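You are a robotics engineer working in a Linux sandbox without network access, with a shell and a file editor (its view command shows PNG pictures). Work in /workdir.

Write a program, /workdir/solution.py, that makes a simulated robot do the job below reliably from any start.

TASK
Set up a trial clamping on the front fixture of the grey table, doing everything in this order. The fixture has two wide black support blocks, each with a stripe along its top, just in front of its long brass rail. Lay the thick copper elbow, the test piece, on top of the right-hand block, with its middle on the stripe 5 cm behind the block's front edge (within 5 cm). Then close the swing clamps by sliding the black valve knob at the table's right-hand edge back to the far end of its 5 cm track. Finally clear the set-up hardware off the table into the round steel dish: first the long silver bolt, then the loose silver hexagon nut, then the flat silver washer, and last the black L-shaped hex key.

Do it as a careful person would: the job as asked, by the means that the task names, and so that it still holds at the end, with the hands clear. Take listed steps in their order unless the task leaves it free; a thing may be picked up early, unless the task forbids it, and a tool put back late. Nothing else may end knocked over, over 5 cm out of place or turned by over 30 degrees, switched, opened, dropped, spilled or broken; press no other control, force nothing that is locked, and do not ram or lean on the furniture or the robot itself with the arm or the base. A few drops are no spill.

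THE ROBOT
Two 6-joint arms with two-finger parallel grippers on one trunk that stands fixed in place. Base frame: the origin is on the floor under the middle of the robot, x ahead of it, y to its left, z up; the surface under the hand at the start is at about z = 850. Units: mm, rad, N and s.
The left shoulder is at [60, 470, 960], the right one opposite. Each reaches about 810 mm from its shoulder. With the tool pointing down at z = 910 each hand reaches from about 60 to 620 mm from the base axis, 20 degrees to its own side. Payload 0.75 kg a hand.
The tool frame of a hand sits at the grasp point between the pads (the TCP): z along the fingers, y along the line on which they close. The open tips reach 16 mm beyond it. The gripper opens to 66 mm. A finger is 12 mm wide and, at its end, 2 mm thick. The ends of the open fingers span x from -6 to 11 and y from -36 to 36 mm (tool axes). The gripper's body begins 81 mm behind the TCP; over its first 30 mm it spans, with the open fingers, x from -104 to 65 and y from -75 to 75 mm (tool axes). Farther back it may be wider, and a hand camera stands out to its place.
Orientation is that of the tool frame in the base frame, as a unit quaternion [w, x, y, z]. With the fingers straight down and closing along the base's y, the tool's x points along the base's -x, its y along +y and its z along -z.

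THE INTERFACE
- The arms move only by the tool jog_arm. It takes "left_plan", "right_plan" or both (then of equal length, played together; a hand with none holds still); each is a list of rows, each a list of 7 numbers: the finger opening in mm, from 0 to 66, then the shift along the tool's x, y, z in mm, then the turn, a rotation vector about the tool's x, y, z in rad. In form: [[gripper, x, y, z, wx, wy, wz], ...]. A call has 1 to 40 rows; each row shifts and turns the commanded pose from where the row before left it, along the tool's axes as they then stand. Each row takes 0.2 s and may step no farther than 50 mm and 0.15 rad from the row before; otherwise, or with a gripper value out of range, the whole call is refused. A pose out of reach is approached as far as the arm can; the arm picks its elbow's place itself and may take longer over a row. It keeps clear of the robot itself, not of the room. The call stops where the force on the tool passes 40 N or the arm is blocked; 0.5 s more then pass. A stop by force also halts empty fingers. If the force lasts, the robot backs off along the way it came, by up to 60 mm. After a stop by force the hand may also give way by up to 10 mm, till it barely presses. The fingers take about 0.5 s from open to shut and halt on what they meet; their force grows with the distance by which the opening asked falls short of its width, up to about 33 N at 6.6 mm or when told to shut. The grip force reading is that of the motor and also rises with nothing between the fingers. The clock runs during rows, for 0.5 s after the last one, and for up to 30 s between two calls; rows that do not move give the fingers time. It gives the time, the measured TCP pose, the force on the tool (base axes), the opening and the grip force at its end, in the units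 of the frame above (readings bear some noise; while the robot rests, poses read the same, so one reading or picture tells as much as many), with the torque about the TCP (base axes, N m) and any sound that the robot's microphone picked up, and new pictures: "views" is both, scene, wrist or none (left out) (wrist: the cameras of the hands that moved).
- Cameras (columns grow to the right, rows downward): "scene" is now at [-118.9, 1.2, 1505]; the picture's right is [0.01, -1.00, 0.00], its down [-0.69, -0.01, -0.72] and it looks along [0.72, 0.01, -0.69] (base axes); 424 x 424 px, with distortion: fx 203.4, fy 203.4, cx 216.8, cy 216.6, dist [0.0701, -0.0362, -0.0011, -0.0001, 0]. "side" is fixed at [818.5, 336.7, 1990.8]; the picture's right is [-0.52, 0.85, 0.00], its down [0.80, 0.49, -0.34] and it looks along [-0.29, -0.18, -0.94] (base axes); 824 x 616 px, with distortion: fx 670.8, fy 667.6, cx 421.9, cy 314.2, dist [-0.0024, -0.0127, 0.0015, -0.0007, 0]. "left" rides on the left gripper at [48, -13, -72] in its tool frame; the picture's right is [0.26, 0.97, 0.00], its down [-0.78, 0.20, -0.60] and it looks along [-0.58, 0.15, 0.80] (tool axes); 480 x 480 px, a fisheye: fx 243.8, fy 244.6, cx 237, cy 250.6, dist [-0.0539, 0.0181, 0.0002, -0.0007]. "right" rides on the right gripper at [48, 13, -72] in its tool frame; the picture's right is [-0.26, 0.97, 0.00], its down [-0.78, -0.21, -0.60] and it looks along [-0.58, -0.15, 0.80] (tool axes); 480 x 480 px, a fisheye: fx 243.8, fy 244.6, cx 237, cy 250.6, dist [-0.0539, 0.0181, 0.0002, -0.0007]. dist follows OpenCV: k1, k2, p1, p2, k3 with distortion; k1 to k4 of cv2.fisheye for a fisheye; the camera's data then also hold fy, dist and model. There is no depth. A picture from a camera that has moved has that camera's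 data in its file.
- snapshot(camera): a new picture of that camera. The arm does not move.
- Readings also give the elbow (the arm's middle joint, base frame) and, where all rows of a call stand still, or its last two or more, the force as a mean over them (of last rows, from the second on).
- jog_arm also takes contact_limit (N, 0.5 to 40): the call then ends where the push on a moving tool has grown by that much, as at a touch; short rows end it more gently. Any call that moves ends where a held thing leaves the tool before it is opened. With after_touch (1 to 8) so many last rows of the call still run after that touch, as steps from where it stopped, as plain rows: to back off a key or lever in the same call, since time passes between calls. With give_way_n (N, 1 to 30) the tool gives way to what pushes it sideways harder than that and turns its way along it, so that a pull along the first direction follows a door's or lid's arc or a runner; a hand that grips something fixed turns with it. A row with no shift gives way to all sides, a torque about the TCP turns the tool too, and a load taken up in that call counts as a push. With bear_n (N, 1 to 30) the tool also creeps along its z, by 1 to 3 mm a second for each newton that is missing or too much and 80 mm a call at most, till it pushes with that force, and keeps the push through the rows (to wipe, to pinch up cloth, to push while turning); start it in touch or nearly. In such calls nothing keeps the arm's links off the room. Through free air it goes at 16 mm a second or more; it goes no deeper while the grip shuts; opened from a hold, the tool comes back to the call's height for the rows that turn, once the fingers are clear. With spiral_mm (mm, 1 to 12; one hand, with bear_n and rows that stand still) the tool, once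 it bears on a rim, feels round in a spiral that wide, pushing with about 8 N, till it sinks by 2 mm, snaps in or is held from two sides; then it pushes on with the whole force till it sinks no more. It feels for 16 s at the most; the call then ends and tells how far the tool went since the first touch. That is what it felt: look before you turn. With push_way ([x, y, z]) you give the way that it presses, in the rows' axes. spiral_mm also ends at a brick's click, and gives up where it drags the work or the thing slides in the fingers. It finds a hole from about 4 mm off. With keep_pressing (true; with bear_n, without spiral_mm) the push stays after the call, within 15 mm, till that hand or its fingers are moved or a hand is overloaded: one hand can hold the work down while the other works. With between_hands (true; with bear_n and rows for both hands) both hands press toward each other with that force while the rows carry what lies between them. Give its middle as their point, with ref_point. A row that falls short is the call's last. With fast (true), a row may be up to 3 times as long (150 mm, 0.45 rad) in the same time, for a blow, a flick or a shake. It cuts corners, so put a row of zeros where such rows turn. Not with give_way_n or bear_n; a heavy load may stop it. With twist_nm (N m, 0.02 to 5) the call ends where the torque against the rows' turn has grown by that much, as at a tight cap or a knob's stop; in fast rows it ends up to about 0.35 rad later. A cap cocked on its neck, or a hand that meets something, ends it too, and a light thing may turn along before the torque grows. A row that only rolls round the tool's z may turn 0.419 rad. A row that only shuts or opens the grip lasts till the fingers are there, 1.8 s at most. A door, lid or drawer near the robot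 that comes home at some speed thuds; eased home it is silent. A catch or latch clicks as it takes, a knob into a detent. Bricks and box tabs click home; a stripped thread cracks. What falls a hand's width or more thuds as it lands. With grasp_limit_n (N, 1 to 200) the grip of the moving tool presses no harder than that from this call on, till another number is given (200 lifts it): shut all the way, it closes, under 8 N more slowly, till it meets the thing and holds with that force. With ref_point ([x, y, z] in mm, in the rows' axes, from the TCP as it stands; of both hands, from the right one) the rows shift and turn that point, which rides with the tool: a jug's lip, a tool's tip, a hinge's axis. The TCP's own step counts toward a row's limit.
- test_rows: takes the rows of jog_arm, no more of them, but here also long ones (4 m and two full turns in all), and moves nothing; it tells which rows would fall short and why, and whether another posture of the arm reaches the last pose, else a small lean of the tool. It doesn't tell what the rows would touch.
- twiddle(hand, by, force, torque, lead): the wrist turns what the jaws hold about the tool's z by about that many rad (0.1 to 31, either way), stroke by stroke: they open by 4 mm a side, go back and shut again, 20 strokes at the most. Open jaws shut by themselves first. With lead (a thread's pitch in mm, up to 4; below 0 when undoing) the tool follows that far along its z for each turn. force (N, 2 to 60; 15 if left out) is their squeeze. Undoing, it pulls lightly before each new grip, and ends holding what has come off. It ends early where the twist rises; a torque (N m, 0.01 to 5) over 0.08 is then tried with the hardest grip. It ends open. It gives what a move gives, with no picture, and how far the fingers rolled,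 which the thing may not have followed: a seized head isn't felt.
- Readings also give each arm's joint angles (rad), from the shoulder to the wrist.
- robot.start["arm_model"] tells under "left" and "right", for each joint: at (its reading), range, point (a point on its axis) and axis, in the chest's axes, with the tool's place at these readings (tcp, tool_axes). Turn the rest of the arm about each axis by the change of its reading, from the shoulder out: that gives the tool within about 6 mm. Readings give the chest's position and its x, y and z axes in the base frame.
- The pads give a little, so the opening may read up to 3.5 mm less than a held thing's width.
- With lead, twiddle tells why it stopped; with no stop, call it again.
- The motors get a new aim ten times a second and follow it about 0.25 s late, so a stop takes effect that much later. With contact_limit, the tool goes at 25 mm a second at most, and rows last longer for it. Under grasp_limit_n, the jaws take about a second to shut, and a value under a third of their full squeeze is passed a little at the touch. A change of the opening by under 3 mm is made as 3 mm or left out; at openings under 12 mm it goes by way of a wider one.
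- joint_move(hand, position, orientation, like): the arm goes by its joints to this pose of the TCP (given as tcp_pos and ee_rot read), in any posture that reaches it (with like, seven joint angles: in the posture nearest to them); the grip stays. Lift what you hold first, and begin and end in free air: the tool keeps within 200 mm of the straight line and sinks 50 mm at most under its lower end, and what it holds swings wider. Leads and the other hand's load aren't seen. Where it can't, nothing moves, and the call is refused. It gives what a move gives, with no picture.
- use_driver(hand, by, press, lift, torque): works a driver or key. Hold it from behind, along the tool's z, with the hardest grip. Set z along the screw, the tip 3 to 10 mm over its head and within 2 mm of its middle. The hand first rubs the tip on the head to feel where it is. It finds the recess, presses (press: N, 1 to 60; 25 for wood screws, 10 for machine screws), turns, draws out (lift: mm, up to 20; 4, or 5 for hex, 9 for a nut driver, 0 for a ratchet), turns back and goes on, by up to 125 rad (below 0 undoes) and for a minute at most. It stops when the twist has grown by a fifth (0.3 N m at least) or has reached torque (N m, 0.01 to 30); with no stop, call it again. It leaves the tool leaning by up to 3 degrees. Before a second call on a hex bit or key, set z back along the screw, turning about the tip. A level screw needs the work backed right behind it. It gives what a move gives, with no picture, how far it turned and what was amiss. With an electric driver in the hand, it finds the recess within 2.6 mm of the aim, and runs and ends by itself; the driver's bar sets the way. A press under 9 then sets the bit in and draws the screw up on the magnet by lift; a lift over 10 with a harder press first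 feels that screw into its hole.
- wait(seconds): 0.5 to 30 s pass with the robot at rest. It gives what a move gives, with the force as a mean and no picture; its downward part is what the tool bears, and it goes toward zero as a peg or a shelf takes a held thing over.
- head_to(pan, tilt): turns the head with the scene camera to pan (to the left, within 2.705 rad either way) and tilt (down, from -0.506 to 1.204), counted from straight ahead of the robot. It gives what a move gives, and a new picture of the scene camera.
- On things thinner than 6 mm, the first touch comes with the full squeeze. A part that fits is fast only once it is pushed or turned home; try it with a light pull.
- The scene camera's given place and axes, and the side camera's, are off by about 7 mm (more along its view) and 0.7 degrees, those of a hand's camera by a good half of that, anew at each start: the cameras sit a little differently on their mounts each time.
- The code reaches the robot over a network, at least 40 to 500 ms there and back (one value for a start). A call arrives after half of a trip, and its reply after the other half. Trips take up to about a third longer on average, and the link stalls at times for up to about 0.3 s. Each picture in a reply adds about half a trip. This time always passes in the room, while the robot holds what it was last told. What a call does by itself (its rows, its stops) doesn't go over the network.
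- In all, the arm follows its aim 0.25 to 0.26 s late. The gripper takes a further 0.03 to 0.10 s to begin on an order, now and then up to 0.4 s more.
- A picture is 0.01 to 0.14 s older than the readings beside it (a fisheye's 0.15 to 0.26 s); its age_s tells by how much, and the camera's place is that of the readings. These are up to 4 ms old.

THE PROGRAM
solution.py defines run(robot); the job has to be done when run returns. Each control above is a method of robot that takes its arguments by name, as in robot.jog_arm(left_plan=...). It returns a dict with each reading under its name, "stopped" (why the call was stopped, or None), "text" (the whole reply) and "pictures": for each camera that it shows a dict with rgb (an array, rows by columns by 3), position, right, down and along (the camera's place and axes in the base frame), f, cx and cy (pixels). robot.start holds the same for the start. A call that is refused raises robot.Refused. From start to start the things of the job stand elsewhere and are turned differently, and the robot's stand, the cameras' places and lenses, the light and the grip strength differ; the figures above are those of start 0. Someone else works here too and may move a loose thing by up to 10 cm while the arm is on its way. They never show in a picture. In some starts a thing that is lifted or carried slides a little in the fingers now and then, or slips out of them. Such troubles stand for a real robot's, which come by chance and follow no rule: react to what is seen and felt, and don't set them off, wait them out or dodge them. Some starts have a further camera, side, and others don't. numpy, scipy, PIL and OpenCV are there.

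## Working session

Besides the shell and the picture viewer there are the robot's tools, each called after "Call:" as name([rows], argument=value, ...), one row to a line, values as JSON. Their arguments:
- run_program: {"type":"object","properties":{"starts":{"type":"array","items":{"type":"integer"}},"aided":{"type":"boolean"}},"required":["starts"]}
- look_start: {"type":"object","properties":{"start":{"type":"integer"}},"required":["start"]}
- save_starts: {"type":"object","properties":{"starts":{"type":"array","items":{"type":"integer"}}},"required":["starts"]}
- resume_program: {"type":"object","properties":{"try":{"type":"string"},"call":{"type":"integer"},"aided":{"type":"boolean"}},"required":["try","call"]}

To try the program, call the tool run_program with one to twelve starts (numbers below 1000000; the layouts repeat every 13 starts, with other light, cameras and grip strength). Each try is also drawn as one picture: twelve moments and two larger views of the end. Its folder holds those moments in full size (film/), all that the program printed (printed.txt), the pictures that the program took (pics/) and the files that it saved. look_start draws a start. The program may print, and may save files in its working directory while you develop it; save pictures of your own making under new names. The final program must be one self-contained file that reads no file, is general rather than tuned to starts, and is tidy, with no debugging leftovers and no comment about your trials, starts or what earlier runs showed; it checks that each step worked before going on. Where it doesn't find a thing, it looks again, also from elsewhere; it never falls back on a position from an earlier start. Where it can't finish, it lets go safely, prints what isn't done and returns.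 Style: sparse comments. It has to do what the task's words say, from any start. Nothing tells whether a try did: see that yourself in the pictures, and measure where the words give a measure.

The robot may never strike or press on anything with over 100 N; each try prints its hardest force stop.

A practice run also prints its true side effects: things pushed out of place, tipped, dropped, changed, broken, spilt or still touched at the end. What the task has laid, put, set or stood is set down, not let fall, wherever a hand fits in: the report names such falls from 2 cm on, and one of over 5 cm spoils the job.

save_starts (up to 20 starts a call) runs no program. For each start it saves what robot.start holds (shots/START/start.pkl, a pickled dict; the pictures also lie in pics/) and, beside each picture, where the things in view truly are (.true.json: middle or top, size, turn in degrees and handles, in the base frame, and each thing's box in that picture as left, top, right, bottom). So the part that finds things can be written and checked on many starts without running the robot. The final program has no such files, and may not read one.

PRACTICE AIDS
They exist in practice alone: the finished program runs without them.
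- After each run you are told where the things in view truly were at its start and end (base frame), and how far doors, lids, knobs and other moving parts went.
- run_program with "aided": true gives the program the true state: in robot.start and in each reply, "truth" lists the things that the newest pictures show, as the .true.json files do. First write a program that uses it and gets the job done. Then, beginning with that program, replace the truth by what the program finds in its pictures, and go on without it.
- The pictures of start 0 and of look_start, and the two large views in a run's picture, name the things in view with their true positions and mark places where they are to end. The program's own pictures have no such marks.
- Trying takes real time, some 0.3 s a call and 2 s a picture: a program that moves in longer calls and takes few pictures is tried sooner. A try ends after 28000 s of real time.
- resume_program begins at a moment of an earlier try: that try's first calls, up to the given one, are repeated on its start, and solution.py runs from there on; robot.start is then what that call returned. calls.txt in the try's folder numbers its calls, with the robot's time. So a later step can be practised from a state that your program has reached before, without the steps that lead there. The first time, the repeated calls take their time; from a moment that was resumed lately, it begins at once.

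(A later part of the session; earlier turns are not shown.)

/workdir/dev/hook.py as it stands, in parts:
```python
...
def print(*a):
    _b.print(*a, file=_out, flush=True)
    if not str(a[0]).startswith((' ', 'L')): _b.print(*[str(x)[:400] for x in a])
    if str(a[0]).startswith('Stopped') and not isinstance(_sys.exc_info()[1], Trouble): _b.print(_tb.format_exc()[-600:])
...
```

Call:
run_program(starts=[63,64,65,66,67,68,69,70,71,72,73,74])

```text
start 63: the program ran to its end; ended at 344 s after 156 calls; force stops 1, the hardest at 40 N; side effects: none; picture: runs/020_start63/film.png
truly, at the start (base frame, mm): copper elbow middle [446.0, 363.0, 862.0], turned 106.0 degrees; front fixture top [745.0, 355.0, 940.0], turned -90.0 degrees; clamp slide valve middle [599.0, -248.0, 884.0], slid to 0.0 (shut 0.0, open 50.0); bolt middle [378.0, -130.0, 859.0], turned -30.0 degrees; screw dish middle [489.0, 4.0, 871.0], turned -76.0 degrees; nut middle [462.0, -257.0, 854.0], turned -138.0 degrees; washer middle [504.0, 148.0, 851.0], turned 170.0 degrees; hex key middle [365.0, 276.0, 852.0], turned 71.0 degrees; screw middle [477.0, -20.0, 867.0], turned -72.0 degrees; screw middle [468.0, 14.0, 867.0], turned -76.0 degrees; screw middle [494.0, -15.0, 867.0], turned -64.0 degrees; screw middle [485.0, 20.0, 867.0], turned -68.0 degrees; screw middle [511.0, -11.0, 867.0], turned -56.0 degrees; screw middle [503.0, 24.0, 867.0], turned -60.0 degrees
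truly, at the end (base frame, mm): copper elbow middle [744.0, 243.0, 952.0], turned 81.0 degrees; front fixture top [745.0, 355.0, 940.0], turned -90.0 degrees; clamp slide valve middle [649.0, -248.0, 884.0], slid to 50.0 (shut 0.0, open 50.0); bolt middle [534.0, 4.0, 873.0], turned -90.0 degrees; screw dish middle [489.0, 4.0, 871.0], turned -76.0 degrees; nut middle [481.0, 49.0, 868.0], turned -4.0 degrees; washer middle [514.0, 44.0, 865.0], turned -130.0 degrees; hex key middle [469.0, 0.0, 866.0], turned -83.0 degrees; marker pen middle [423.0, 661.0, 859.0], turned -90.0 degrees
truly, parts that move: clamp slide valve slides from 0 (shut) to 50 (open) mm: 0 at the start, 0 to 50 on the way, 50 at the end; front inner swing clamp turns from -3 (shut) to 78 (open) degrees: 78 at the start, -3 to 78 on the way, -3 at the end; front outer swing clamp turns from -3 (shut) to 78 (open) degrees: 78 at the start, 78 to 78 on the way, 78 at the end; drive cabinet fan turns from 0 (shut) to 360 (open) degrees: -0 at the start, -0 to -0 on the way, -0 at the end

start 64: the program ran to its end; ended at 420 s after 166 calls; force stops 0; side effects: none; picture: runs/020_start64/film.png
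truly, at the start (base frame, mm): copper elbow middle [381.0, 350.0, 862.0], turned -46.0 degrees; front fixture top [745.0, 355.0, 940.0], turned -90.0 degrees; clamp slide valve middle [599.0, -248.0, 884.0], slid to 0.0 (shut 0.0, open 50.0); bolt middle [462.0, -177.0, 859.0], turned -88.0 degrees; screw dish middle [423.0, -11.0, 871.0], turned -94.0 degrees; nut middle [417.0, -147.0, 854.0], turned -159.0 degrees; washer middle [516.0, 194.0, 851.0], turned 131.0 degrees; hex key middle [362.0, 112.0, 852.0], turned -167.0 degrees
truly, at the end (base frame, mm): copper elbow middle [750.0, 246.0, 953.0], turned 58.0 degrees; front fixture top [745.0, 355.0, 940.0], turned -90.0 degrees; clamp slide valve middle [649.0, -248.0, 884.0], slid to 50.0 (shut 0.0, open 50.0); bolt middle [464.0, -1.0, 873.0], turned 87.0 degrees; screw dish middle [423.0, -10.0, 871.0], turned -95.0 degrees; nut middle [422.0, 38.0, 868.0], turned -30.0 degrees; washer middle [392.0, 20.0, 865.0], turned 101.0 degrees; hex key middle [421.0, -32.0, 866.0], turned 179.0 degrees; marker pen middle [423.0, 632.0, 859.0], turned -90.0 degrees
truly, parts that move: clamp slide valve slides from 0 (shut) to 50 (open) mm: 0 at the start, 0 to 50 on the way, 50 at the end; front inner swing clamp turns from -3 (shut) to 78 (open) degrees: 78 at the start, -3 to 78 on the way, -3 at the end; front outer swing clamp turns from -3 (shut) to 78 (open) degrees: 78 at the start, 78 to 78 on the way, 78 at the end; drive cabinet fan turns from 0 (shut) to 360 (open) degrees: -0 at the start, -0 to -0 on the way, -0 at the end
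The hex key: it slipped out of the fingers. Trying again.

start 65: the program ran to its end; ended at 325 s after 157 calls; force stops 0; side effects: none; picture: runs/020_start65/film.png
truly, at the start (base frame, mm): copper elbow middle [339.0, 358.0, 862.0], turned 177.0 degrees; front fixture top [745.0, 355.0, 940.0], turned -90.0 degrees; clamp slide valve middle [599.0, -248.0, 884.0], slid to 0.0 (shut 0.0, open 50.0); bolt middle [333.0, -216.0, 859.0], turned -52.0 degrees; screw dish middle [406.0, 55.0, 871.0], turned 6.0 degrees; nut middle [483.0, -70.0, 854.0], turned 89.0 degrees; washer middle [344.0, 180.0, 851.0], turned 143.0 degrees; hex key middle [429.0, 214.0, 852.0], turned -163.0 degrees; screw middle [388.0, 71.0, 867.0], turned 22.0 degrees; screw middle [390.0, 53.0, 867.0], turned 14.0 degrees; screw middle [424.0, 75.0, 867.0], turned 26.0 degrees; screw middle [393.0, 35.0, 867.0], turned 6.0 degrees; screw middle [425.0, 57.0, 867.0], turned 18.0 degrees; screw middle [428.0, 39.0, 867.0], turned 10.0 degrees
truly, at the end (base frame, mm): copper elbow middle [747.0, 249.0, 952.0], turned 79.0 degrees; front fixture top [745.0, 355.0, 940.0], turned -90.0 degrees; clamp slide valve middle [649.0, -248.0, 884.0], slid to 50.0 (shut 0.0, open 50.0); bolt middle [403.0, 16.0, 873.0], turned -176.0 degrees; screw dish middle [406.0, 55.0, 871.0], turned 5.0 degrees; nut middle [453.0, 56.0, 868.0], turned 1.0 degrees; washer middle [366.0, 32.0, 865.0], turned 114.0 degrees; hex key middle [400.0, 76.0, 866.0], turned -172.0 degrees; marker pen middle [423.0, 706.0, 859.0], turned -90.0 degrees
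truly, parts that move: clamp slide valve slides from 0 (shut) to 50 (open) mm: 0 at the start, 0 to 50 on the way, 50 at the end; front inner swing clamp turns from -3 (shut) to 78 (open) degrees: 78 at the start, -3 to 78 on the way, -3 at the end; front outer swing clamp turns from -3 (shut) to 78 (open) degrees: 78 at the start, 78 to 78 on the way, 78 at the end

start 66: the program ran to its end; ended at 331 s after 152 calls; force stops 3, the hardest at 40 N; side effects: none; picture: runs/020_start66/film.png
truly, at the start (base frame, mm): copper elbow middle [520.0, 299.0, 862.0], turned 154.0 degrees; front fixture top [745.0, 405.0, 940.0], turned -90.0 degrees; clamp slide valve middle [599.0, -198.0, 884.0], slid to 0.0 (shut 0.0, open 50.0); bolt middle [364.0, -125.0, 859.0], turned 78.0 degrees; screw dish middle [477.0, -43.0, 871.0], turned 3.0 degrees; nut middle [539.0, -191.0, 854.0], turned -133.0 degrees; washer middle [481.0, 129.0, 851.0], turned -71.0 degrees; hex key middle [527.0, 109.0, 852.0], turned 79.0 degrees; marker pen middle [504.0, 602.0, 859.0], turned -90.0 degrees; screw middle [463.0, -62.0, 867.0], turned 3.0 degrees; screw middle [461.0, -44.0, 867.0], turned 11.0 degrees; screw middle [460.0, -26.0, 867.0], turned 19.0 degrees; screw middle [499.0, -60.0, 867.0], turned 7.0 degrees; screw middle [497.0, -42.0, 867.0], turned 15.0 degrees; screw middle [496.0, -24.0, 867.0], turned 23.0 degrees
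truly, at the end (base frame, mm): copper elbow middle [744.0, 299.0, 952.0], turned 95.0 degrees; front fixture top [745.0, 405.0, 940.0], turned -90.0 degrees; clamp slide valve middle [649.0, -198.0, 884.0], slid to 50.0 (shut 0.0, open 50.0); bolt middle [479.0, -79.0, 873.0], turned 179.0 degrees; screw dish middle [477.0, -44.0, 871.0], turned 3.0 degrees; nut middle [521.0, -40.0, 868.0], turned -120.0 degrees; washer middle [433.0, -62.0, 865.0], turned -130.0 degrees; hex key middle [480.0, -24.0, 866.0], turned 173.0 degrees
truly, parts that move: clamp slide valve slides from 0 (shut) to 50 (open) mm: 0 at the start, 0 to 50 on the way, 50 at the end; front inner swing clamp turns from -3 (shut) to 78 (open) degrees: 78 at the start, -3 to 78 on the way, -3 at the end; front outer swing clamp turns from -3 (shut) to 78 (open) degrees: 78 at the start, 78 to 78 on the way, 78 at the end; drive cabinet fan turns from 0 (shut) to 360 (open) degrees: -0 at the start, -0 to -0 on the way, -0 at the end

start 67: the program ran to its end; ended at 317 s after 154 calls; force stops 3, the hardest at 40 N; side effects: none; picture: runs/020_start67/film.png
truly, at the start (base frame, mm): copper elbow middle [516.0, 320.0, 862.0], turned 147.0 degrees; front fixture top [745.0, 355.0, 940.0], turned -90.0 degrees; clamp slide valve middle [599.0, -248.0, 884.0], slid to 0.0 (shut 0.0, open 50.0); bolt middle [410.0, -200.0, 859.0], turned 72.0 degrees; screw dish middle [390.0, 36.0, 871.0], turned -90.0 degrees; nut middle [452.0, -119.0, 854.0], turned -132.0 degrees; washer middle [535.0, 169.0, 851.0], turned -32.0 degrees; hex key middle [332.0, 200.0, 852.0], turned 26.0 degrees; screw middle [372.0, 51.0, 867.0], turned -90.0 degrees
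truly, at the end (base frame, mm): copper elbow middle [743.0, 248.0, 952.0], turned 94.0 degrees; front fixture top [745.0, 355.0, 940.0], turned -90.0 degrees; clamp slide valve middle [649.0, -248.0, 884.0], slid to 50.0 (shut 0.0, open 50.0); bolt middle [430.0, 41.0, 873.0], turned 89.0 degrees; screw dish middle [391.0, 35.0, 871.0], turned -90.0 degrees; nut middle [390.0, 83.0, 868.0], turned -91.0 degrees; washer middle [413.0, -9.0, 865.0], turned -39.0 degrees; hex key middle [372.0, 29.0, 866.0], turned -90.0 degrees; marker pen middle [423.0, 699.0, 859.0], turned -90.0 degrees
truly, parts that move: clamp slide valve slides from 0 (shut) to 50 (open) mm: 0 at the start, 0 to 50 on the way, 50 at the end; front inner swing clamp turns from -3 (shut) to 78 (open) degrees: 78 at the start, -3 to 78 on the way, -3 at the end; front outer swing clamp turns from -3 (shut) to 78 (open) degrees: 78 at the start, -3 to 78 on the way, -3 at the end

start 68: the program ran to its end; ended at 334 s after 153 calls; force stops 2, the hardest at 40 N; side effects: none; picture: runs/020_start68/film.png
truly, at the start (base frame, mm): copper elbow middle [392.0, 839.0, 862.0], turned 71.0 degrees; front fixture top [645.0, 855.0, 940.0], turned -90.0 degrees; clamp slide valve middle [499.0, 252.0, 884.0], slid to 0.0 (shut 0.0, open 50.0); bolt middle [301.0, 336.0, 859.0], turned 81.0 degrees; screw dish middle [258.0, 551.0, 871.0], turned 177.0 degrees; nut middle [391.0, 371.0, 854.0], turned -120.0 degrees; washer middle [377.0, 747.0, 851.0], turned -116.0 degrees; hex key middle [301.0, 718.0, 852.0], turned 104.0 degrees; screw middle [273.0, 532.0, 867.0], turned -167.0 degrees; screw middle [238.0, 534.0, 867.0], turned -163.0 degrees; screw middle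 [274.0, 550.0, 867.0], turned -175.0 degrees; screw middle [238.0, 552.0, 867.0], turned -171.0 degrees; screw middle [274.0, 568.0, 867.0], turned 177.0 degrees; screw middle [238.0, 570.0, 867.0], turned -179.0 degrees
truly, at the end (base frame, mm): copper elbow middle [646.0, 748.0, 953.0], turned 91.0 degrees; front fixture top [645.0, 855.0, 940.0], turned -90.0 degrees; clamp slide valve middle [549.0, 252.0, 884.0], slid to 50.0 (shut 0.0, open 50.0); bolt middle [258.0, 592.0, 873.0], turned 179.0 degrees; screw dish middle [259.0, 551.0, 871.0], turned 177.0 degrees; nut middle [306.0, 560.0, 868.0], turned -60.0 degrees; washer middle [211.0, 556.0, 865.0], turned -107.0 degrees; hex key middle [259.0, 533.0, 866.0], turned -15.0 degrees; screw middle [239.0, 570.0, 867.0], turned -179.0 degrees; screw middle [239.0, 552.0, 867.0], turned -171.0 degrees; screw middle [238.0, 534.0, 867.0], turned -163.0 degrees; screw middle [275.0, 568.0, 867.0], turned 177.0 degrees; screw middle [275.0, 550.0, 867.0], turned -175.0 degrees; screw middle [274.0, 532.0, 867.0], turned -167.0 degrees
truly, parts that move: clamp slide valve slides from 0 (shut) to 50 (open) mm: 0 at the start, 0 to 50 on the way, 50 at the end; front outer swing clamp turns from -3 (shut) to 78 (open) degrees: 78 at the start, -3 to 78 on the way, -3 at the end; front inner swing clamp turns from -3 (shut) to 78 (open) degrees: 78 at the start, -3 to 78 on the way, -3 at the end; drive cabinet fan turns from 0 (shut) to 360 (open) degrees: -0 at the start, -0 to -0 on the way, -0 at the end

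start 69: the program ran to its end; ended at 361 s after 146 calls; force stops 0; side effects: none; picture: runs/020_start69/film.png
truly, at the start (base frame, mm): copper elbow middle [456.0, 378.0, 862.0], turned 142.0 degrees; front fixture top [745.0, 405.0, 940.0], turned -90.0 degrees; clamp slide valve middle [599.0, -198.0, 884.0], slid to 0.0 (shut 0.0, open 50.0); bolt middle [442.0, -170.0, 859.0], turned 158.0 degrees; screw dish middle [468.0, 18.0, 871.0], turned 27.0 degrees; nut middle [441.0, -227.0, 854.0], turned 170.0 degrees; washer middle [414.0, 183.0, 851.0], turned 162.0 degrees; hex key middle [333.0, 188.0, 852.0], turned 124.0 degrees; screw middle [445.0, 27.0, 867.0], turned 43.0 degrees; screw middle [453.0, 11.0, 867.0], turned 35.0 degrees; screw middle [477.0, 43.0, 867.0], turned 47.0 degrees; screw middle [462.0, -5.0, 867.0], turned 27.0 degrees; screw middle [485.0, 27.0, 867.0], turned 39.0 degrees; screw middle [494.0, 11.0, 867.0], turned 31.0 degrees
truly, at the end (base frame, mm): copper elbow middle [744.0, 298.0, 952.0], turned 95.0 degrees; front fixture top [745.0, 405.0, 940.0], turned -90.0 degrees; clamp slide valve middle [649.0, -198.0, 884.0], slid to 50.0 (shut 0.0, open 50.0); bolt middle [480.0, -24.0, 872.0], turned -171.0 degrees; screw dish middle [468.0, 18.0, 871.0], turned 25.0 degrees; nut middle [516.0, 35.0, 868.0], turned 28.0 degrees; washer middle [433.0, -16.0, 865.0], turned -167.0 degrees; hex key middle [461.0, 35.0, 866.0], turned -165.0 degrees; marker pen middle [423.0, 680.0, 859.0], turned -90.0 degrees
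truly, parts that move: clamp slide valve slides from 0 (shut) to 50 (open) mm: 0 at the start, 0 to 50 on the way, 50 at the end; front inner swing clamp turns from -3 (shut) to 78 (open) degrees: 78 at the start, -3 to 78 on the way, -3 at the end; front outer swing clamp turns from -3 (shut) to 78 (open) degrees: 78 at the start, 78 to 78 on the way, 78 at the end; drive cabinet fan turns from 0 (shut) to 360 (open) degrees: -0 at the start, -0 to -0 on the way, -0 at the end

start 70: the program ran to its end; ended at 318 s after 156 calls; force stops 1, the hardest at 40 N; side effects: none; picture: runs/020_start70/film.png
truly, at the start (base frame, mm): copper elbow middle [411.0, 312.0, 862.0], turned 70.0 degrees; front fixture top [745.0, 355.0, 940.0], turned -90.0 degrees; clamp slide valve middle [599.0, -248.0, 884.0], slid to 0.0 (shut 0.0, open 50.0); bolt middle [407.0, -250.0, 859.0], turned -66.0 degrees; screw dish middle [484.0, -40.0, 871.0], turned 173.0 degrees; nut middle [395.0, -162.0, 854.0], turned -162.0 degrees; washer middle [421.0, 100.0, 851.0], turned 104.0 degrees; hex key middle [346.0, 114.0, 852.0], turned 168.0 degrees; screw middle [462.0, -56.0, 867.0], turned -167.0 degrees; screw middle [465.0, -38.0, 867.0], turned -175.0 degrees; screw middle [466.0, -20.0, 867.0], turned 177.0 degrees; screw middle [498.0, -60.0, 867.0], turned -171.0 degrees; screw middle [500.0, -42.0, 867.0], turned -179.0 degrees; screw middle [501.0, -24.0, 867.0], turned 173.0 degrees
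truly, at the end (base frame, mm): copper elbow middle [744.0, 248.0, 952.0], turned -5.0 degrees; front fixture top [745.0, 355.0, 940.0], turned -90.0 degrees; clamp slide valve middle [649.0, -248.0, 884.0], slid to 50.0 (shut 0.0, open 50.0); bolt middle [482.0, 1.0, 873.0], turned 178.0 degrees; screw dish middle [484.0, -42.0, 871.0], turned 173.0 degrees; nut middle [445.0, -37.0, 868.0], turned -147.0 degrees; washer middle [478.0, -91.0, 865.0], turned 70.0 degrees; hex key middle [491.0, -59.0, 866.0], turned 2.0 degrees; marker pen middle [423.0, 655.0, 859.0], turned -90.0 degrees
truly, parts that move: clamp slide valve slides from 0 (shut) to 50 (open) mm: 0 at the start, 0 to 50 on the way, 50 at the end; front inner swing clamp turns from -3 (shut) to 78 (open) degrees: 78 at the start, -3 to 78 on the way, -3 at the end; front outer swing clamp turns from -3 (shut) to 78 (open) degrees: 78 at the start, 78 to 78 on the way, 78 at the end; drive cabinet fan turns from 0 (shut) to 360 (open) degrees: -0 at the start, -0 to -0 on the way, -0 at the end

start 71: the program ran to its end; ended at 330 s after 145 calls; force stops 1, the hardest at 40 N; side effects: none; picture: runs/020_start71/film.png
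truly, at the start (base frame, mm): copper elbow middle [356.0, 389.0, 862.0], turned 171.0 degrees; front fixture top [745.0, 455.0, 940.0], turned -90.0 degrees; clamp slide valve middle [599.0, -148.0, 884.0], slid to 0.0 (shut 0.0, open 50.0); bolt middle [309.0, -54.0, 859.0], turned 105.0 degrees; screw dish middle [407.0, 179.0, 871.0], turned 91.0 degrees; nut middle [371.0, 64.0, 854.0], turned -80.0 degrees; washer middle [530.0, 299.0, 851.0], turned -40.0 degrees; hex key middle [449.0, 360.0, 852.0], turned -5.0 degrees; screw middle [389.0, 198.0, 867.0], turned 110.0 degrees; screw middle [407.0, 199.0, 867.0], turned 103.0 degrees; screw middle [425.0, 200.0, 867.0], turned 95.0 degrees; screw middle [389.0, 162.0, 867.0], turned 107.0 degrees; screw middle [407.0, 163.0, 867.0], turned 99.0 degrees; screw middle [425.0, 164.0, 867.0], turned 91.0 degrees
truly, at the end (base frame, mm): copper elbow middle [745.0, 348.0, 953.0], turned 88.0 degrees; front fixture top [745.0, 455.0, 940.0], turned -90.0 degrees; clamp slide valve middle [649.0, -148.0, 884.0], slid to 50.0 (shut 0.0, open 50.0); bolt middle [449.0, 180.0, 873.0], turned 89.0 degrees; screw dish middle [407.0, 179.0, 871.0], turned 91.0 degrees; nut middle [411.0, 223.0, 868.0], turned -90.0 degrees; washer middle [422.0, 132.0, 865.0], turned -158.0 degrees; hex key middle [387.0, 176.0, 866.0], turned -98.0 degrees; marker pen middle [423.0, 841.0, 859.0], turned -90.0 degrees
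truly, parts that move: clamp slide valve slides from 0 (shut) to 50 (open) mm: 0 at the start, 0 to 50 on the way, 50 at the end; front inner swing clamp turns from -3 (shut) to 78 (open) degrees: 78 at the start, -3 to 78 on the way, -3 at the end; front outer swing clamp turns from -3 (shut) to 78 (open) degrees: 78 at the start, -3 to 78 on the way, -3 at the end; drive cabinet fan turns from 0 (shut) to 360 (open) degrees: -0 at the start, -0 to -0 on the way, -0 at the end

start 72: the program ran to its end; ended at 310 s after 150 calls; force stops 0; side effects: none; picture: runs/020_start72/film.png
truly, at the start (base frame, mm): copper elbow middle [466.0, 332.0, 862.0], turned -9.0 degrees; front fixture top [745.0, 455.0, 940.0], turned -90.0 degrees; clamp slide valve middle [599.0, -148.0, 884.0], slid to 0.0 (shut 0.0, open 50.0); bolt middle [474.0, -92.0, 859.0], turned -180.0 degrees; screw dish middle [436.0, 31.0, 871.0], turned 99.0 degrees; nut middle [483.0, -186.0, 854.0], turned 74.0 degrees; washer middle [396.0, 144.0, 851.0], turned 93.0 degrees; hex key middle [398.0, 218.0, 852.0], turned 128.0 degrees; screw middle [421.0, 12.0, 867.0], turned 115.0 degrees; screw middle [415.0, 47.0, 867.0], turned 119.0 degrees; screw middle [433.0, 50.0, 867.0], turned 111.0 degrees; screw middle [439.0, 15.0, 867.0], turned 107.0 degrees; screw middle [450.0, 54.0, 867.0], turned 103.0 degrees; screw middle [456.0, 19.0, 867.0], turned 99.0 degrees
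truly, at the end (base frame, mm): copper elbow middle [748.0, 347.0, 952.0], turned 60.0 degrees; front fixture top [745.0, 455.0, 940.0], turned -90.0 degrees; clamp slide valve middle [649.0, -148.0, 884.0], slid to 50.0 (shut 0.0, open 50.0); bolt middle [402.0, 25.0, 873.0], turned -76.0 degrees; screw dish middle [436.0, 31.0, 871.0], turned 99.0 degrees; nut middle [449.0, -7.0, 868.0], turned 91.0 degrees; washer middle [418.0, 72.0, 865.0], turned -55.0 degrees; hex key middle [459.0, 37.0, 866.0], turned 97.0 degrees; marker pen middle [423.0, 687.0, 859.0], turned -90.0 degrees
truly, parts that move: clamp slide valve slides from 0 (shut) to 50 (open) mm: 0 at the start, 0 to 50 on the way, 50 at the end; front inner swing clamp turns from -3 (shut) to 78 (open) degrees: 78 at the start, 78 to 78 on the way, 78 at the end; front outer swing clamp turns from -3 (shut) to 78 (open) degrees: 78 at the start, 78 to 78 on the way, 78 at the end; drive cabinet fan turns from 0 (shut) to 360 (open) degrees: -0 at the start, -0 to -0 on the way, -0 at the end

start 73: the program ran to its end; ended at 327 s after 155 calls; force stops 3, the hardest at 40 N; side effects: none; picture: runs/020_start73/film.png
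truly, at the start (base frame, mm): copper elbow middle [358.0, 395.0, 862.0], turned 103.0 degrees; front fixture top [745.0, 355.0, 940.0], turned -90.0 degrees; clamp slide valve middle [599.0, -248.0, 884.0], slid to 0.0 (shut 0.0, open 50.0); bolt middle [441.0, -105.0, 859.0], turned -155.0 degrees; screw dish middle [394.0, 135.0, 871.0], turned 0.0 degrees; nut middle [472.0, -182.0, 854.0], turned -152.0 degrees; washer middle [424.0, 227.0, 851.0], turned -12.0 degrees; hex key middle [399.0, 298.0, 852.0], turned 121.0 degrees; screw middle [378.0, 153.0, 867.0], turned 16.0 degrees; screw middle [378.0, 135.0, 867.0], turned 8.0 degrees; screw middle [379.0, 117.0, 867.0], turned 0.0 degrees; screw middle [414.0, 153.0, 867.0], turned 20.0 degrees; screw middle [414.0, 135.0, 867.0], turned 12.0 degrees; screw middle [415.0, 117.0, 867.0], turned 4.0 degrees
truly, at the end (base frame, mm): copper elbow middle [748.0, 245.0, 952.0], turned 78.0 degrees; front fixture top [745.0, 355.0, 940.0], turned -90.0 degrees; clamp slide valve middle [649.0, -248.0, 884.0], slid to 50.0 (shut 0.0, open 50.0); bolt middle [358.0, 151.0, 873.0], turned -108.0 degrees; screw dish middle [394.0, 136.0, 871.0], turned 0.0 degrees; nut middle [434.0, 158.0, 868.0], turned 147.0 degrees; washer middle [410.0, 174.0, 865.0], turned 172.0 degrees; hex key middle [397.0, 115.0, 866.0], turned -1.0 degrees; marker pen middle [423.0, 704.0, 859.0], turned -90.0 degrees
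truly, parts that move: clamp slide valve slides from 0 (shut) to 50 (open) mm: 0 at the start, 0 to 50 on the way, 50 at the end; front inner swing clamp turns from -3 (shut) to 78 (open) degrees: 78 at the start, -3 to 78 on the way, -3 at the end; front outer swing clamp turns from -3 (shut) to 78 (open) degrees: 78 at the start, 78 to 78 on the way, 78 at the end; drive cabinet fan turns from 0 (shut) to 360 (open) degrees: -0 at the start, -0 to -0 on the way, -0 at the end

start 74: the program ran to its end; ended at 312 s after 157 calls; force stops 2, the hardest at 42 N; side effects: none; picture: runs/020_start74/film.png
truly, at the start (base frame, mm): copper elbow middle [216.0, 796.0, 862.0], turned -17.0 degrees; front fixture top [645.0, 755.0, 940.0], turned -90.0 degrees; clamp slide valve middle [499.0, 152.0, 884.0], slid to 0.0 (shut 0.0, open 50.0); bolt middle [315.0, 195.0, 859.0], turned 90.0 degrees; screw dish middle [330.0, 418.0, 871.0], turned 5.0 degrees; nut middle [372.0, 269.0, 854.0], turned -90.0 degrees; washer middle [364.0, 664.0, 851.0], turned -30.0 degrees; hex key middle [264.0, 538.0, 852.0], turned -170.0 degrees; screw middle [312.0, 435.0, 867.0], turned 21.0 degrees; screw middle [348.0, 438.0, 867.0], turned 25.0 degrees; screw middle [314.0, 417.0, 867.0], turned 13.0 degrees; screw middle [349.0, 420.0, 867.0], turned 17.0 degrees; screw middle [316.0, 399.0, 867.0], turned 5.0 degrees; screw middle [352.0, 402.0, 867.0], turned 9.0 degrees
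truly, at the end (base frame, mm): copper elbow middle [646.0, 647.0, 952.0], turned -2.0 degrees; front fixture top [645.0, 755.0, 940.0], turned -90.0 degrees; clamp slide valve middle [549.0, 152.0, 884.0], slid to 50.0 (shut 0.0, open 50.0); bolt middle [382.0, 422.0, 873.0], turned 89.0 degrees; screw dish middle [332.0, 418.0, 871.0], turned 5.0 degrees; nut middle [285.0, 417.0, 868.0], turned 1.0 degrees; washer middle [358.0, 460.0, 865.0], turned 151.0 degrees; hex key middle [317.0, 414.0, 866.0], turned 98.0 degrees; screw middle [313.0, 434.0, 867.0], turned 22.0 degrees; screw middle [315.0, 416.0, 867.0], turned 14.0 degrees; screw middle [350.0, 438.0, 867.0], turned 25.0 degrees; screw middle [318.0, 399.0, 867.0], turned 6.0 degrees; screw middle [351.0, 420.0, 867.0], turned 18.0 degrees; screw middle [354.0, 402.0, 867.0], turned 9.0 degrees
truly, parts that move: clamp slide valve slides from 0 (shut) to 50 (open) mm: 0 at the start, 0 to 50 on the way, 50 at the end; front inner swing clamp turns from -3 (shut) to 78 (open) degrees: 78 at the start, -3 to 78 on the way, -3 at the end; front outer swing clamp turns from -3 (shut) to 78 (open) degrees: 78 at the start, 78 to 78 on the way, 78 at the end; drive cabinet fan turns from 0 (shut) to 360 (open) degrees: -0 at the start, -0 to -0 on the way, -0 at the end
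```

View /workdir/runs/020_start72/film.png

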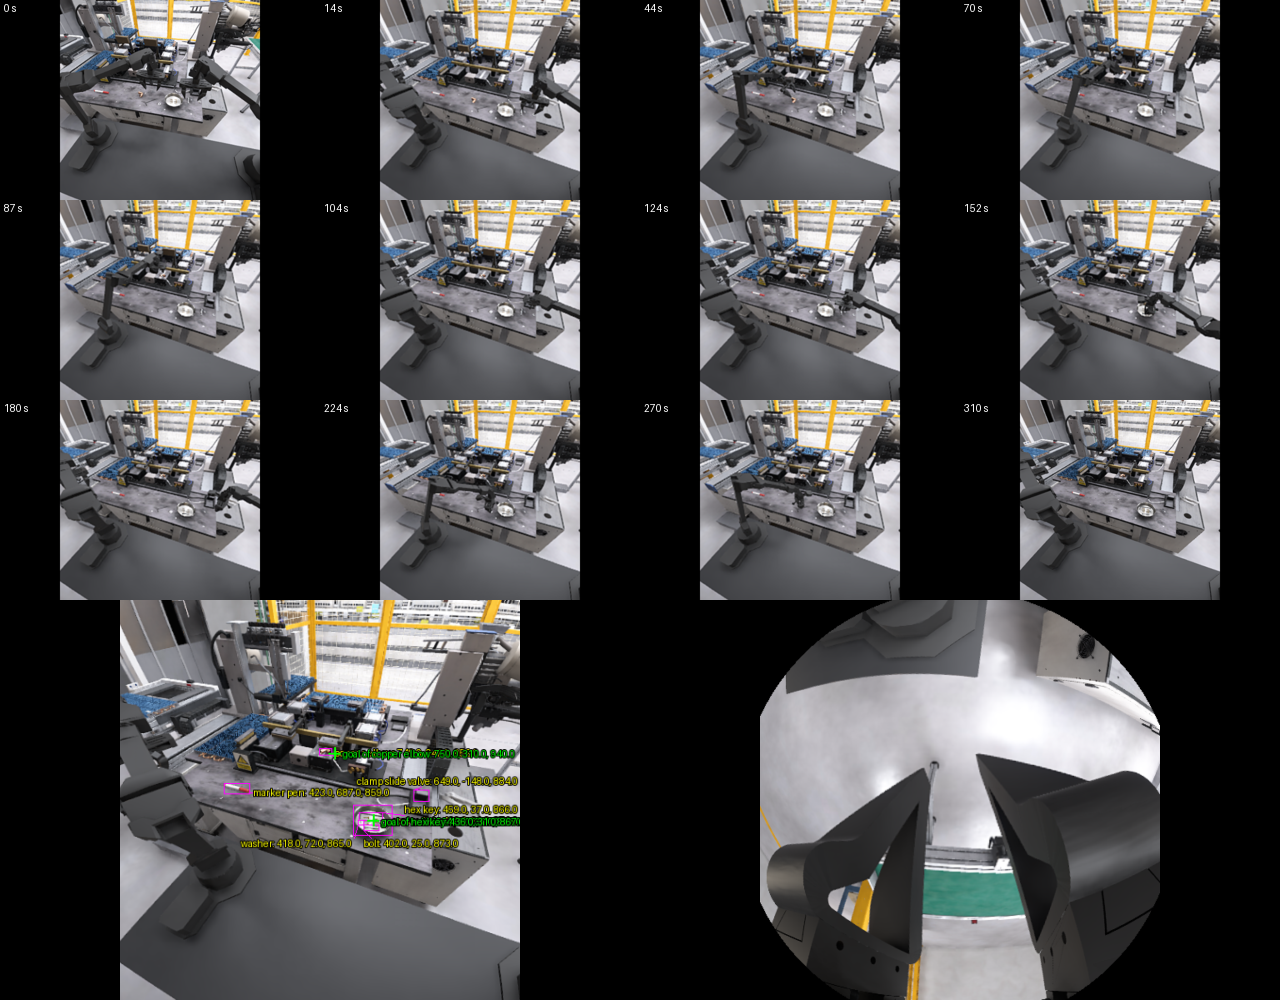

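```bash
cd /workdir && ls runs/020_start72 runs/020_start72/film; for s in $(seq 63 74); do echo -n "$s: "; cat runs/020_start$s/printed.txt | tr '\n' ' '; echo; done
```

```text
runs/020_start72:
calls.txt
film
film.png
pics
printed.txt
solution.py

runs/020_start72/film:
00_0s.png
01_14s.png
02_44s.png
03_70s.png
04_87s.png
05_104s.png
06_124s.png
07_152s.png
08_180s.png
09_224s.png
10_270s.png
11_310s.png
63: 
64: The hex key: it slipped out of the fingers. Trying again. 
65: 
66: 
67: 
68: 
69: 
70: 
71: 
72: 
73: 
74: 
```

```bash
cd /workdir && python - <<'E'
import cv2,glob,numpy as np
rows=[]
for s in (72,71):
    fs=sorted(glob.glob(f'runs/020_start{s}/film/*.png'))
    ims=[]
    for f in (fs[1],fs[5],fs[-1]):
        im=cv2.imread(f);print(f,im.shape)
        k=im.shape[0]/424
        c=im[int(115*k):int(195*k),int(130*k):int(260*k)]
        c=cv2.resize(c,(650,400),interpolation=cv2.INTER_CUBIC);cv2.putText(c,f'{s} '+f.split('_')[-1],(5,20),0,.7,(0,255,0),2);ims.append(c)
    rows.append(np.hstack(ims))
cv2.imwrite('v/a.png',np.vstack(rows))
E
ls runs/020_start72/pics | grep png | tr '\n' ' '
```

```text
runs/020_start72/film/01_14s.png (400, 640, 3)
runs/020_start72/film/05_104s.png (400, 640, 3)
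runs/020_start72/film/11_310s.png (400, 640, 3)
runs/020_start71/film/01_14s.png (400, 640, 3)
runs/020_start71/film/05_102s.png (400, 640, 3)
runs/020_start71/film/11_330s.png (400, 640, 3)
000_left.png 000_right.png 000_scene.png 000_side.png 004_scene.png 005_right.png 007_right.png 010_left.png 011_left.png 013_left.png 033_left.png 046_left.png 047_left.png 051_right.png 064_right.png 066_right.png 079_right.png 094_right.png 097_right.png 108_right.png 121_right.png 127_left.png 140_left.png 153_left.png 155_left.png 167_left.png 179_left.png 
```

View /workdir/v/a.png

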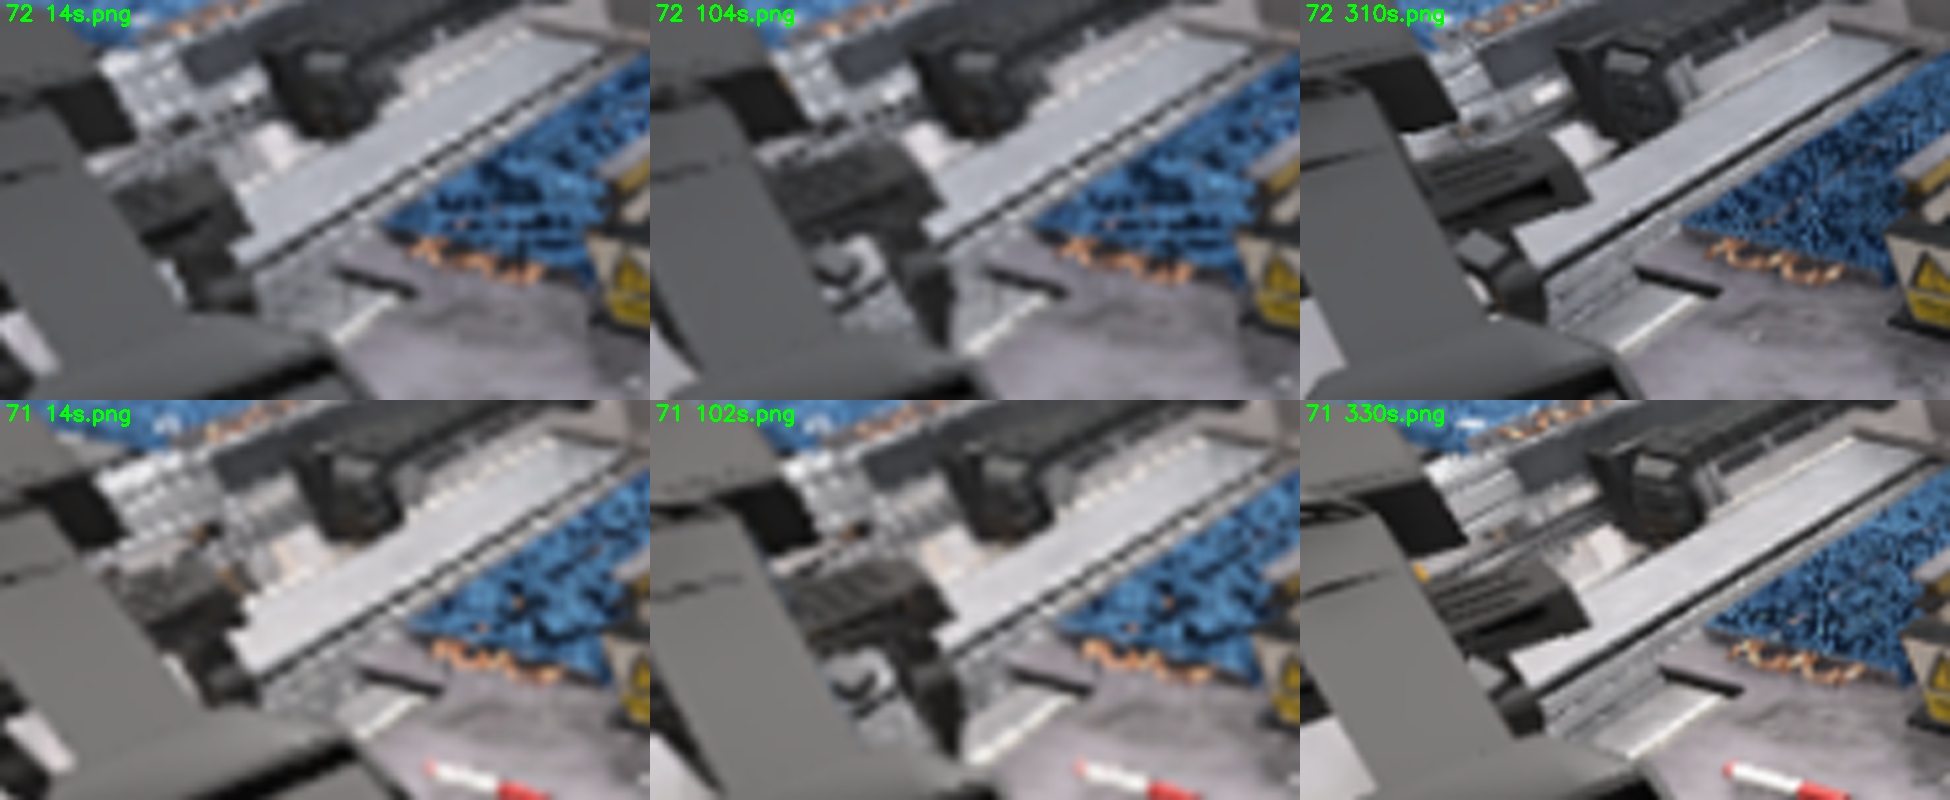

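```bash
cd /workdir && python - <<'E'
import cv2,glob,numpy as np
rows=[]
for s in (72,71):
    fs=sorted(glob.glob(f'runs/020_start{s}/film/*.png'))
    ims=[]
    for f in (fs[1],fs[5],fs[-1]):
        im=cv2.imread(f)
        c=im[90:180,240:380]
        c=cv2.resize(c,(630,405),interpolation=cv2.INTER_CUBIC);cv2.putText(c,f'{s} '+f.split('_')[-1],(5,20),0,.7,(0,255,0),2);ims.append(c)
    rows.append(np.hstack(ims))
cv2.imwrite('v/a.png',np.vstack(rows))
E
```

```text
(no output)
```

View /workdir/v/a.png

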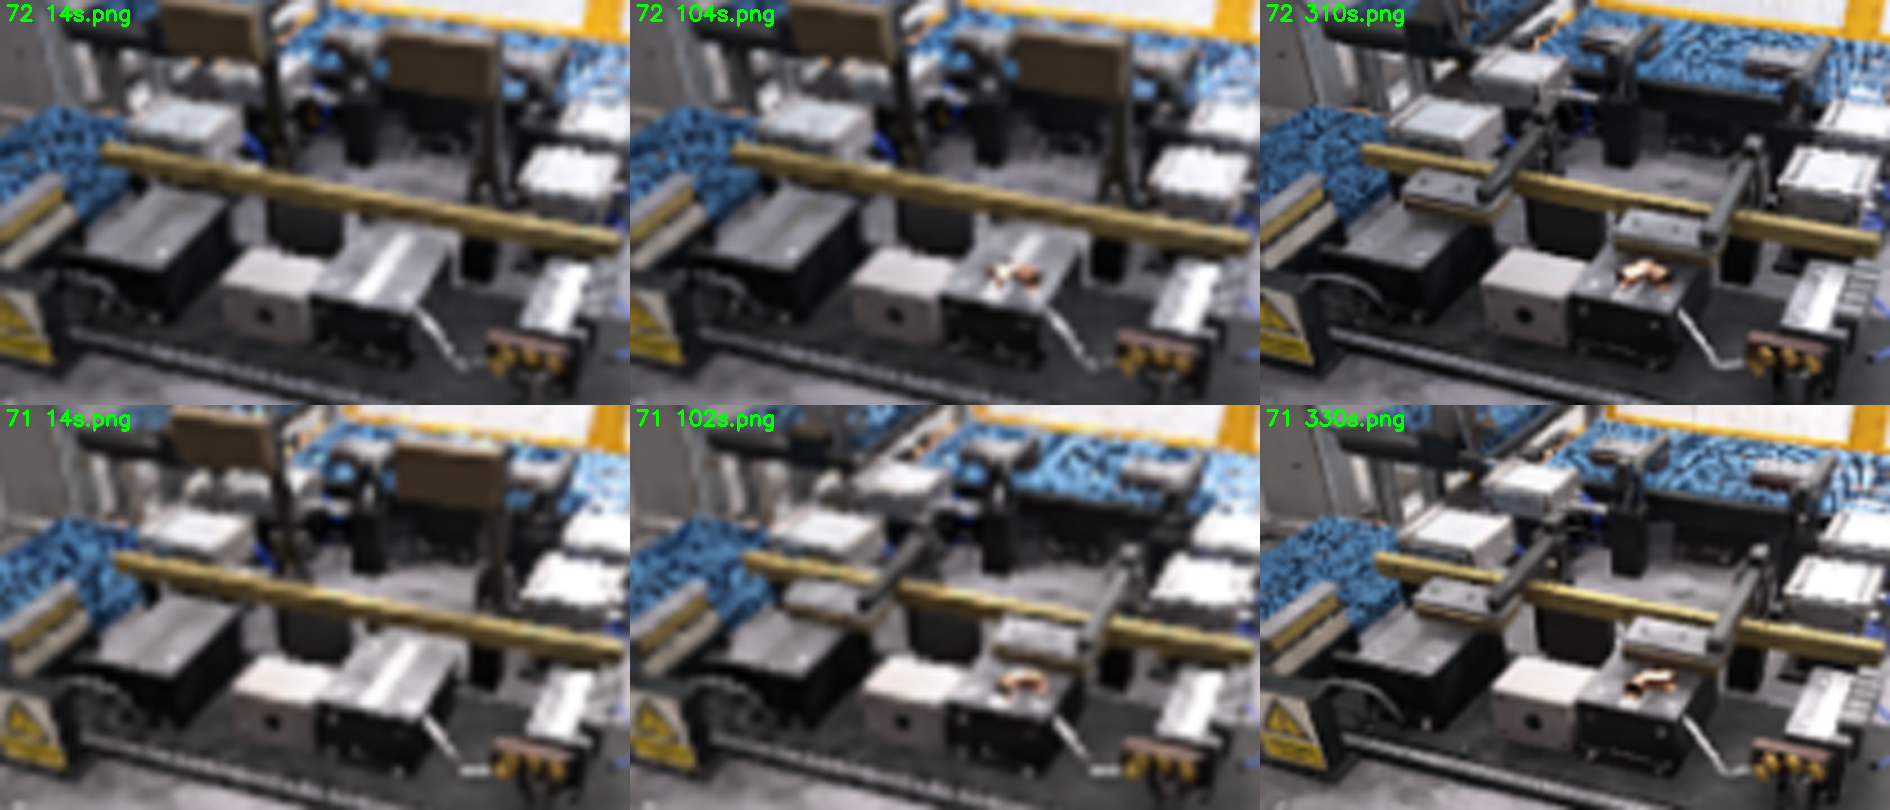

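```bash
cd /workdir && python - <<'E'
import cv2,glob,numpy as np
ims=[]
for s in range(63,75):
    im=cv2.imread(sorted(glob.glob(f'runs/020_start{s}/film/*.png'))[-1])
    c=im[85:245,225:425]
    c=cv2.resize(c,(500,400),interpolation=cv2.INTER_CUBIC);cv2.putText(c,f'{s}',(5,24),0,.9,(0,255,0),2);ims.append(c)
cv2.imwrite('v/a.png',np.vstack([np.hstack(ims[i:i+4]) for i in (0,4,8)]))
# elbow to stripe point / to practice mark; hardware to dish middle
E={63:(744,243,0,0),64:(750,246,0,0),65:(747,249,0,0),66:(744,299,0,50),67:(743,248,0,0),68:(646,748,-100,500),69:(744,298,0,50),70:(744,248,0,0),71:(745,348,0,100),72:(748,347,0,100),73:(748,245,0,0),74:(646,647,-100,400)}
for s,(x,y,dx,dy) in E.items(): print(s,'to stripe point %.0f'%np.hypot(x-dx-753,y-dy-260),'to mark %.0f'%np.hypot(x-dx-750,y-dy-210))
E
```

```text
63 to stripe point 19 to mark 34
64 to stripe point 14 to mark 36
65 to stripe point 13 to mark 39
66 to stripe point 14 to mark 39
67 to stripe point 16 to mark 39
68 to stripe point 14 to mark 38
69 to stripe point 15 to mark 38
70 to stripe point 15 to mark 38
71 to stripe point 14 to mark 38
72 to stripe point 14 to mark 37
73 to stripe point 16 to mark 35
74 to stripe point 15 to mark 37
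```

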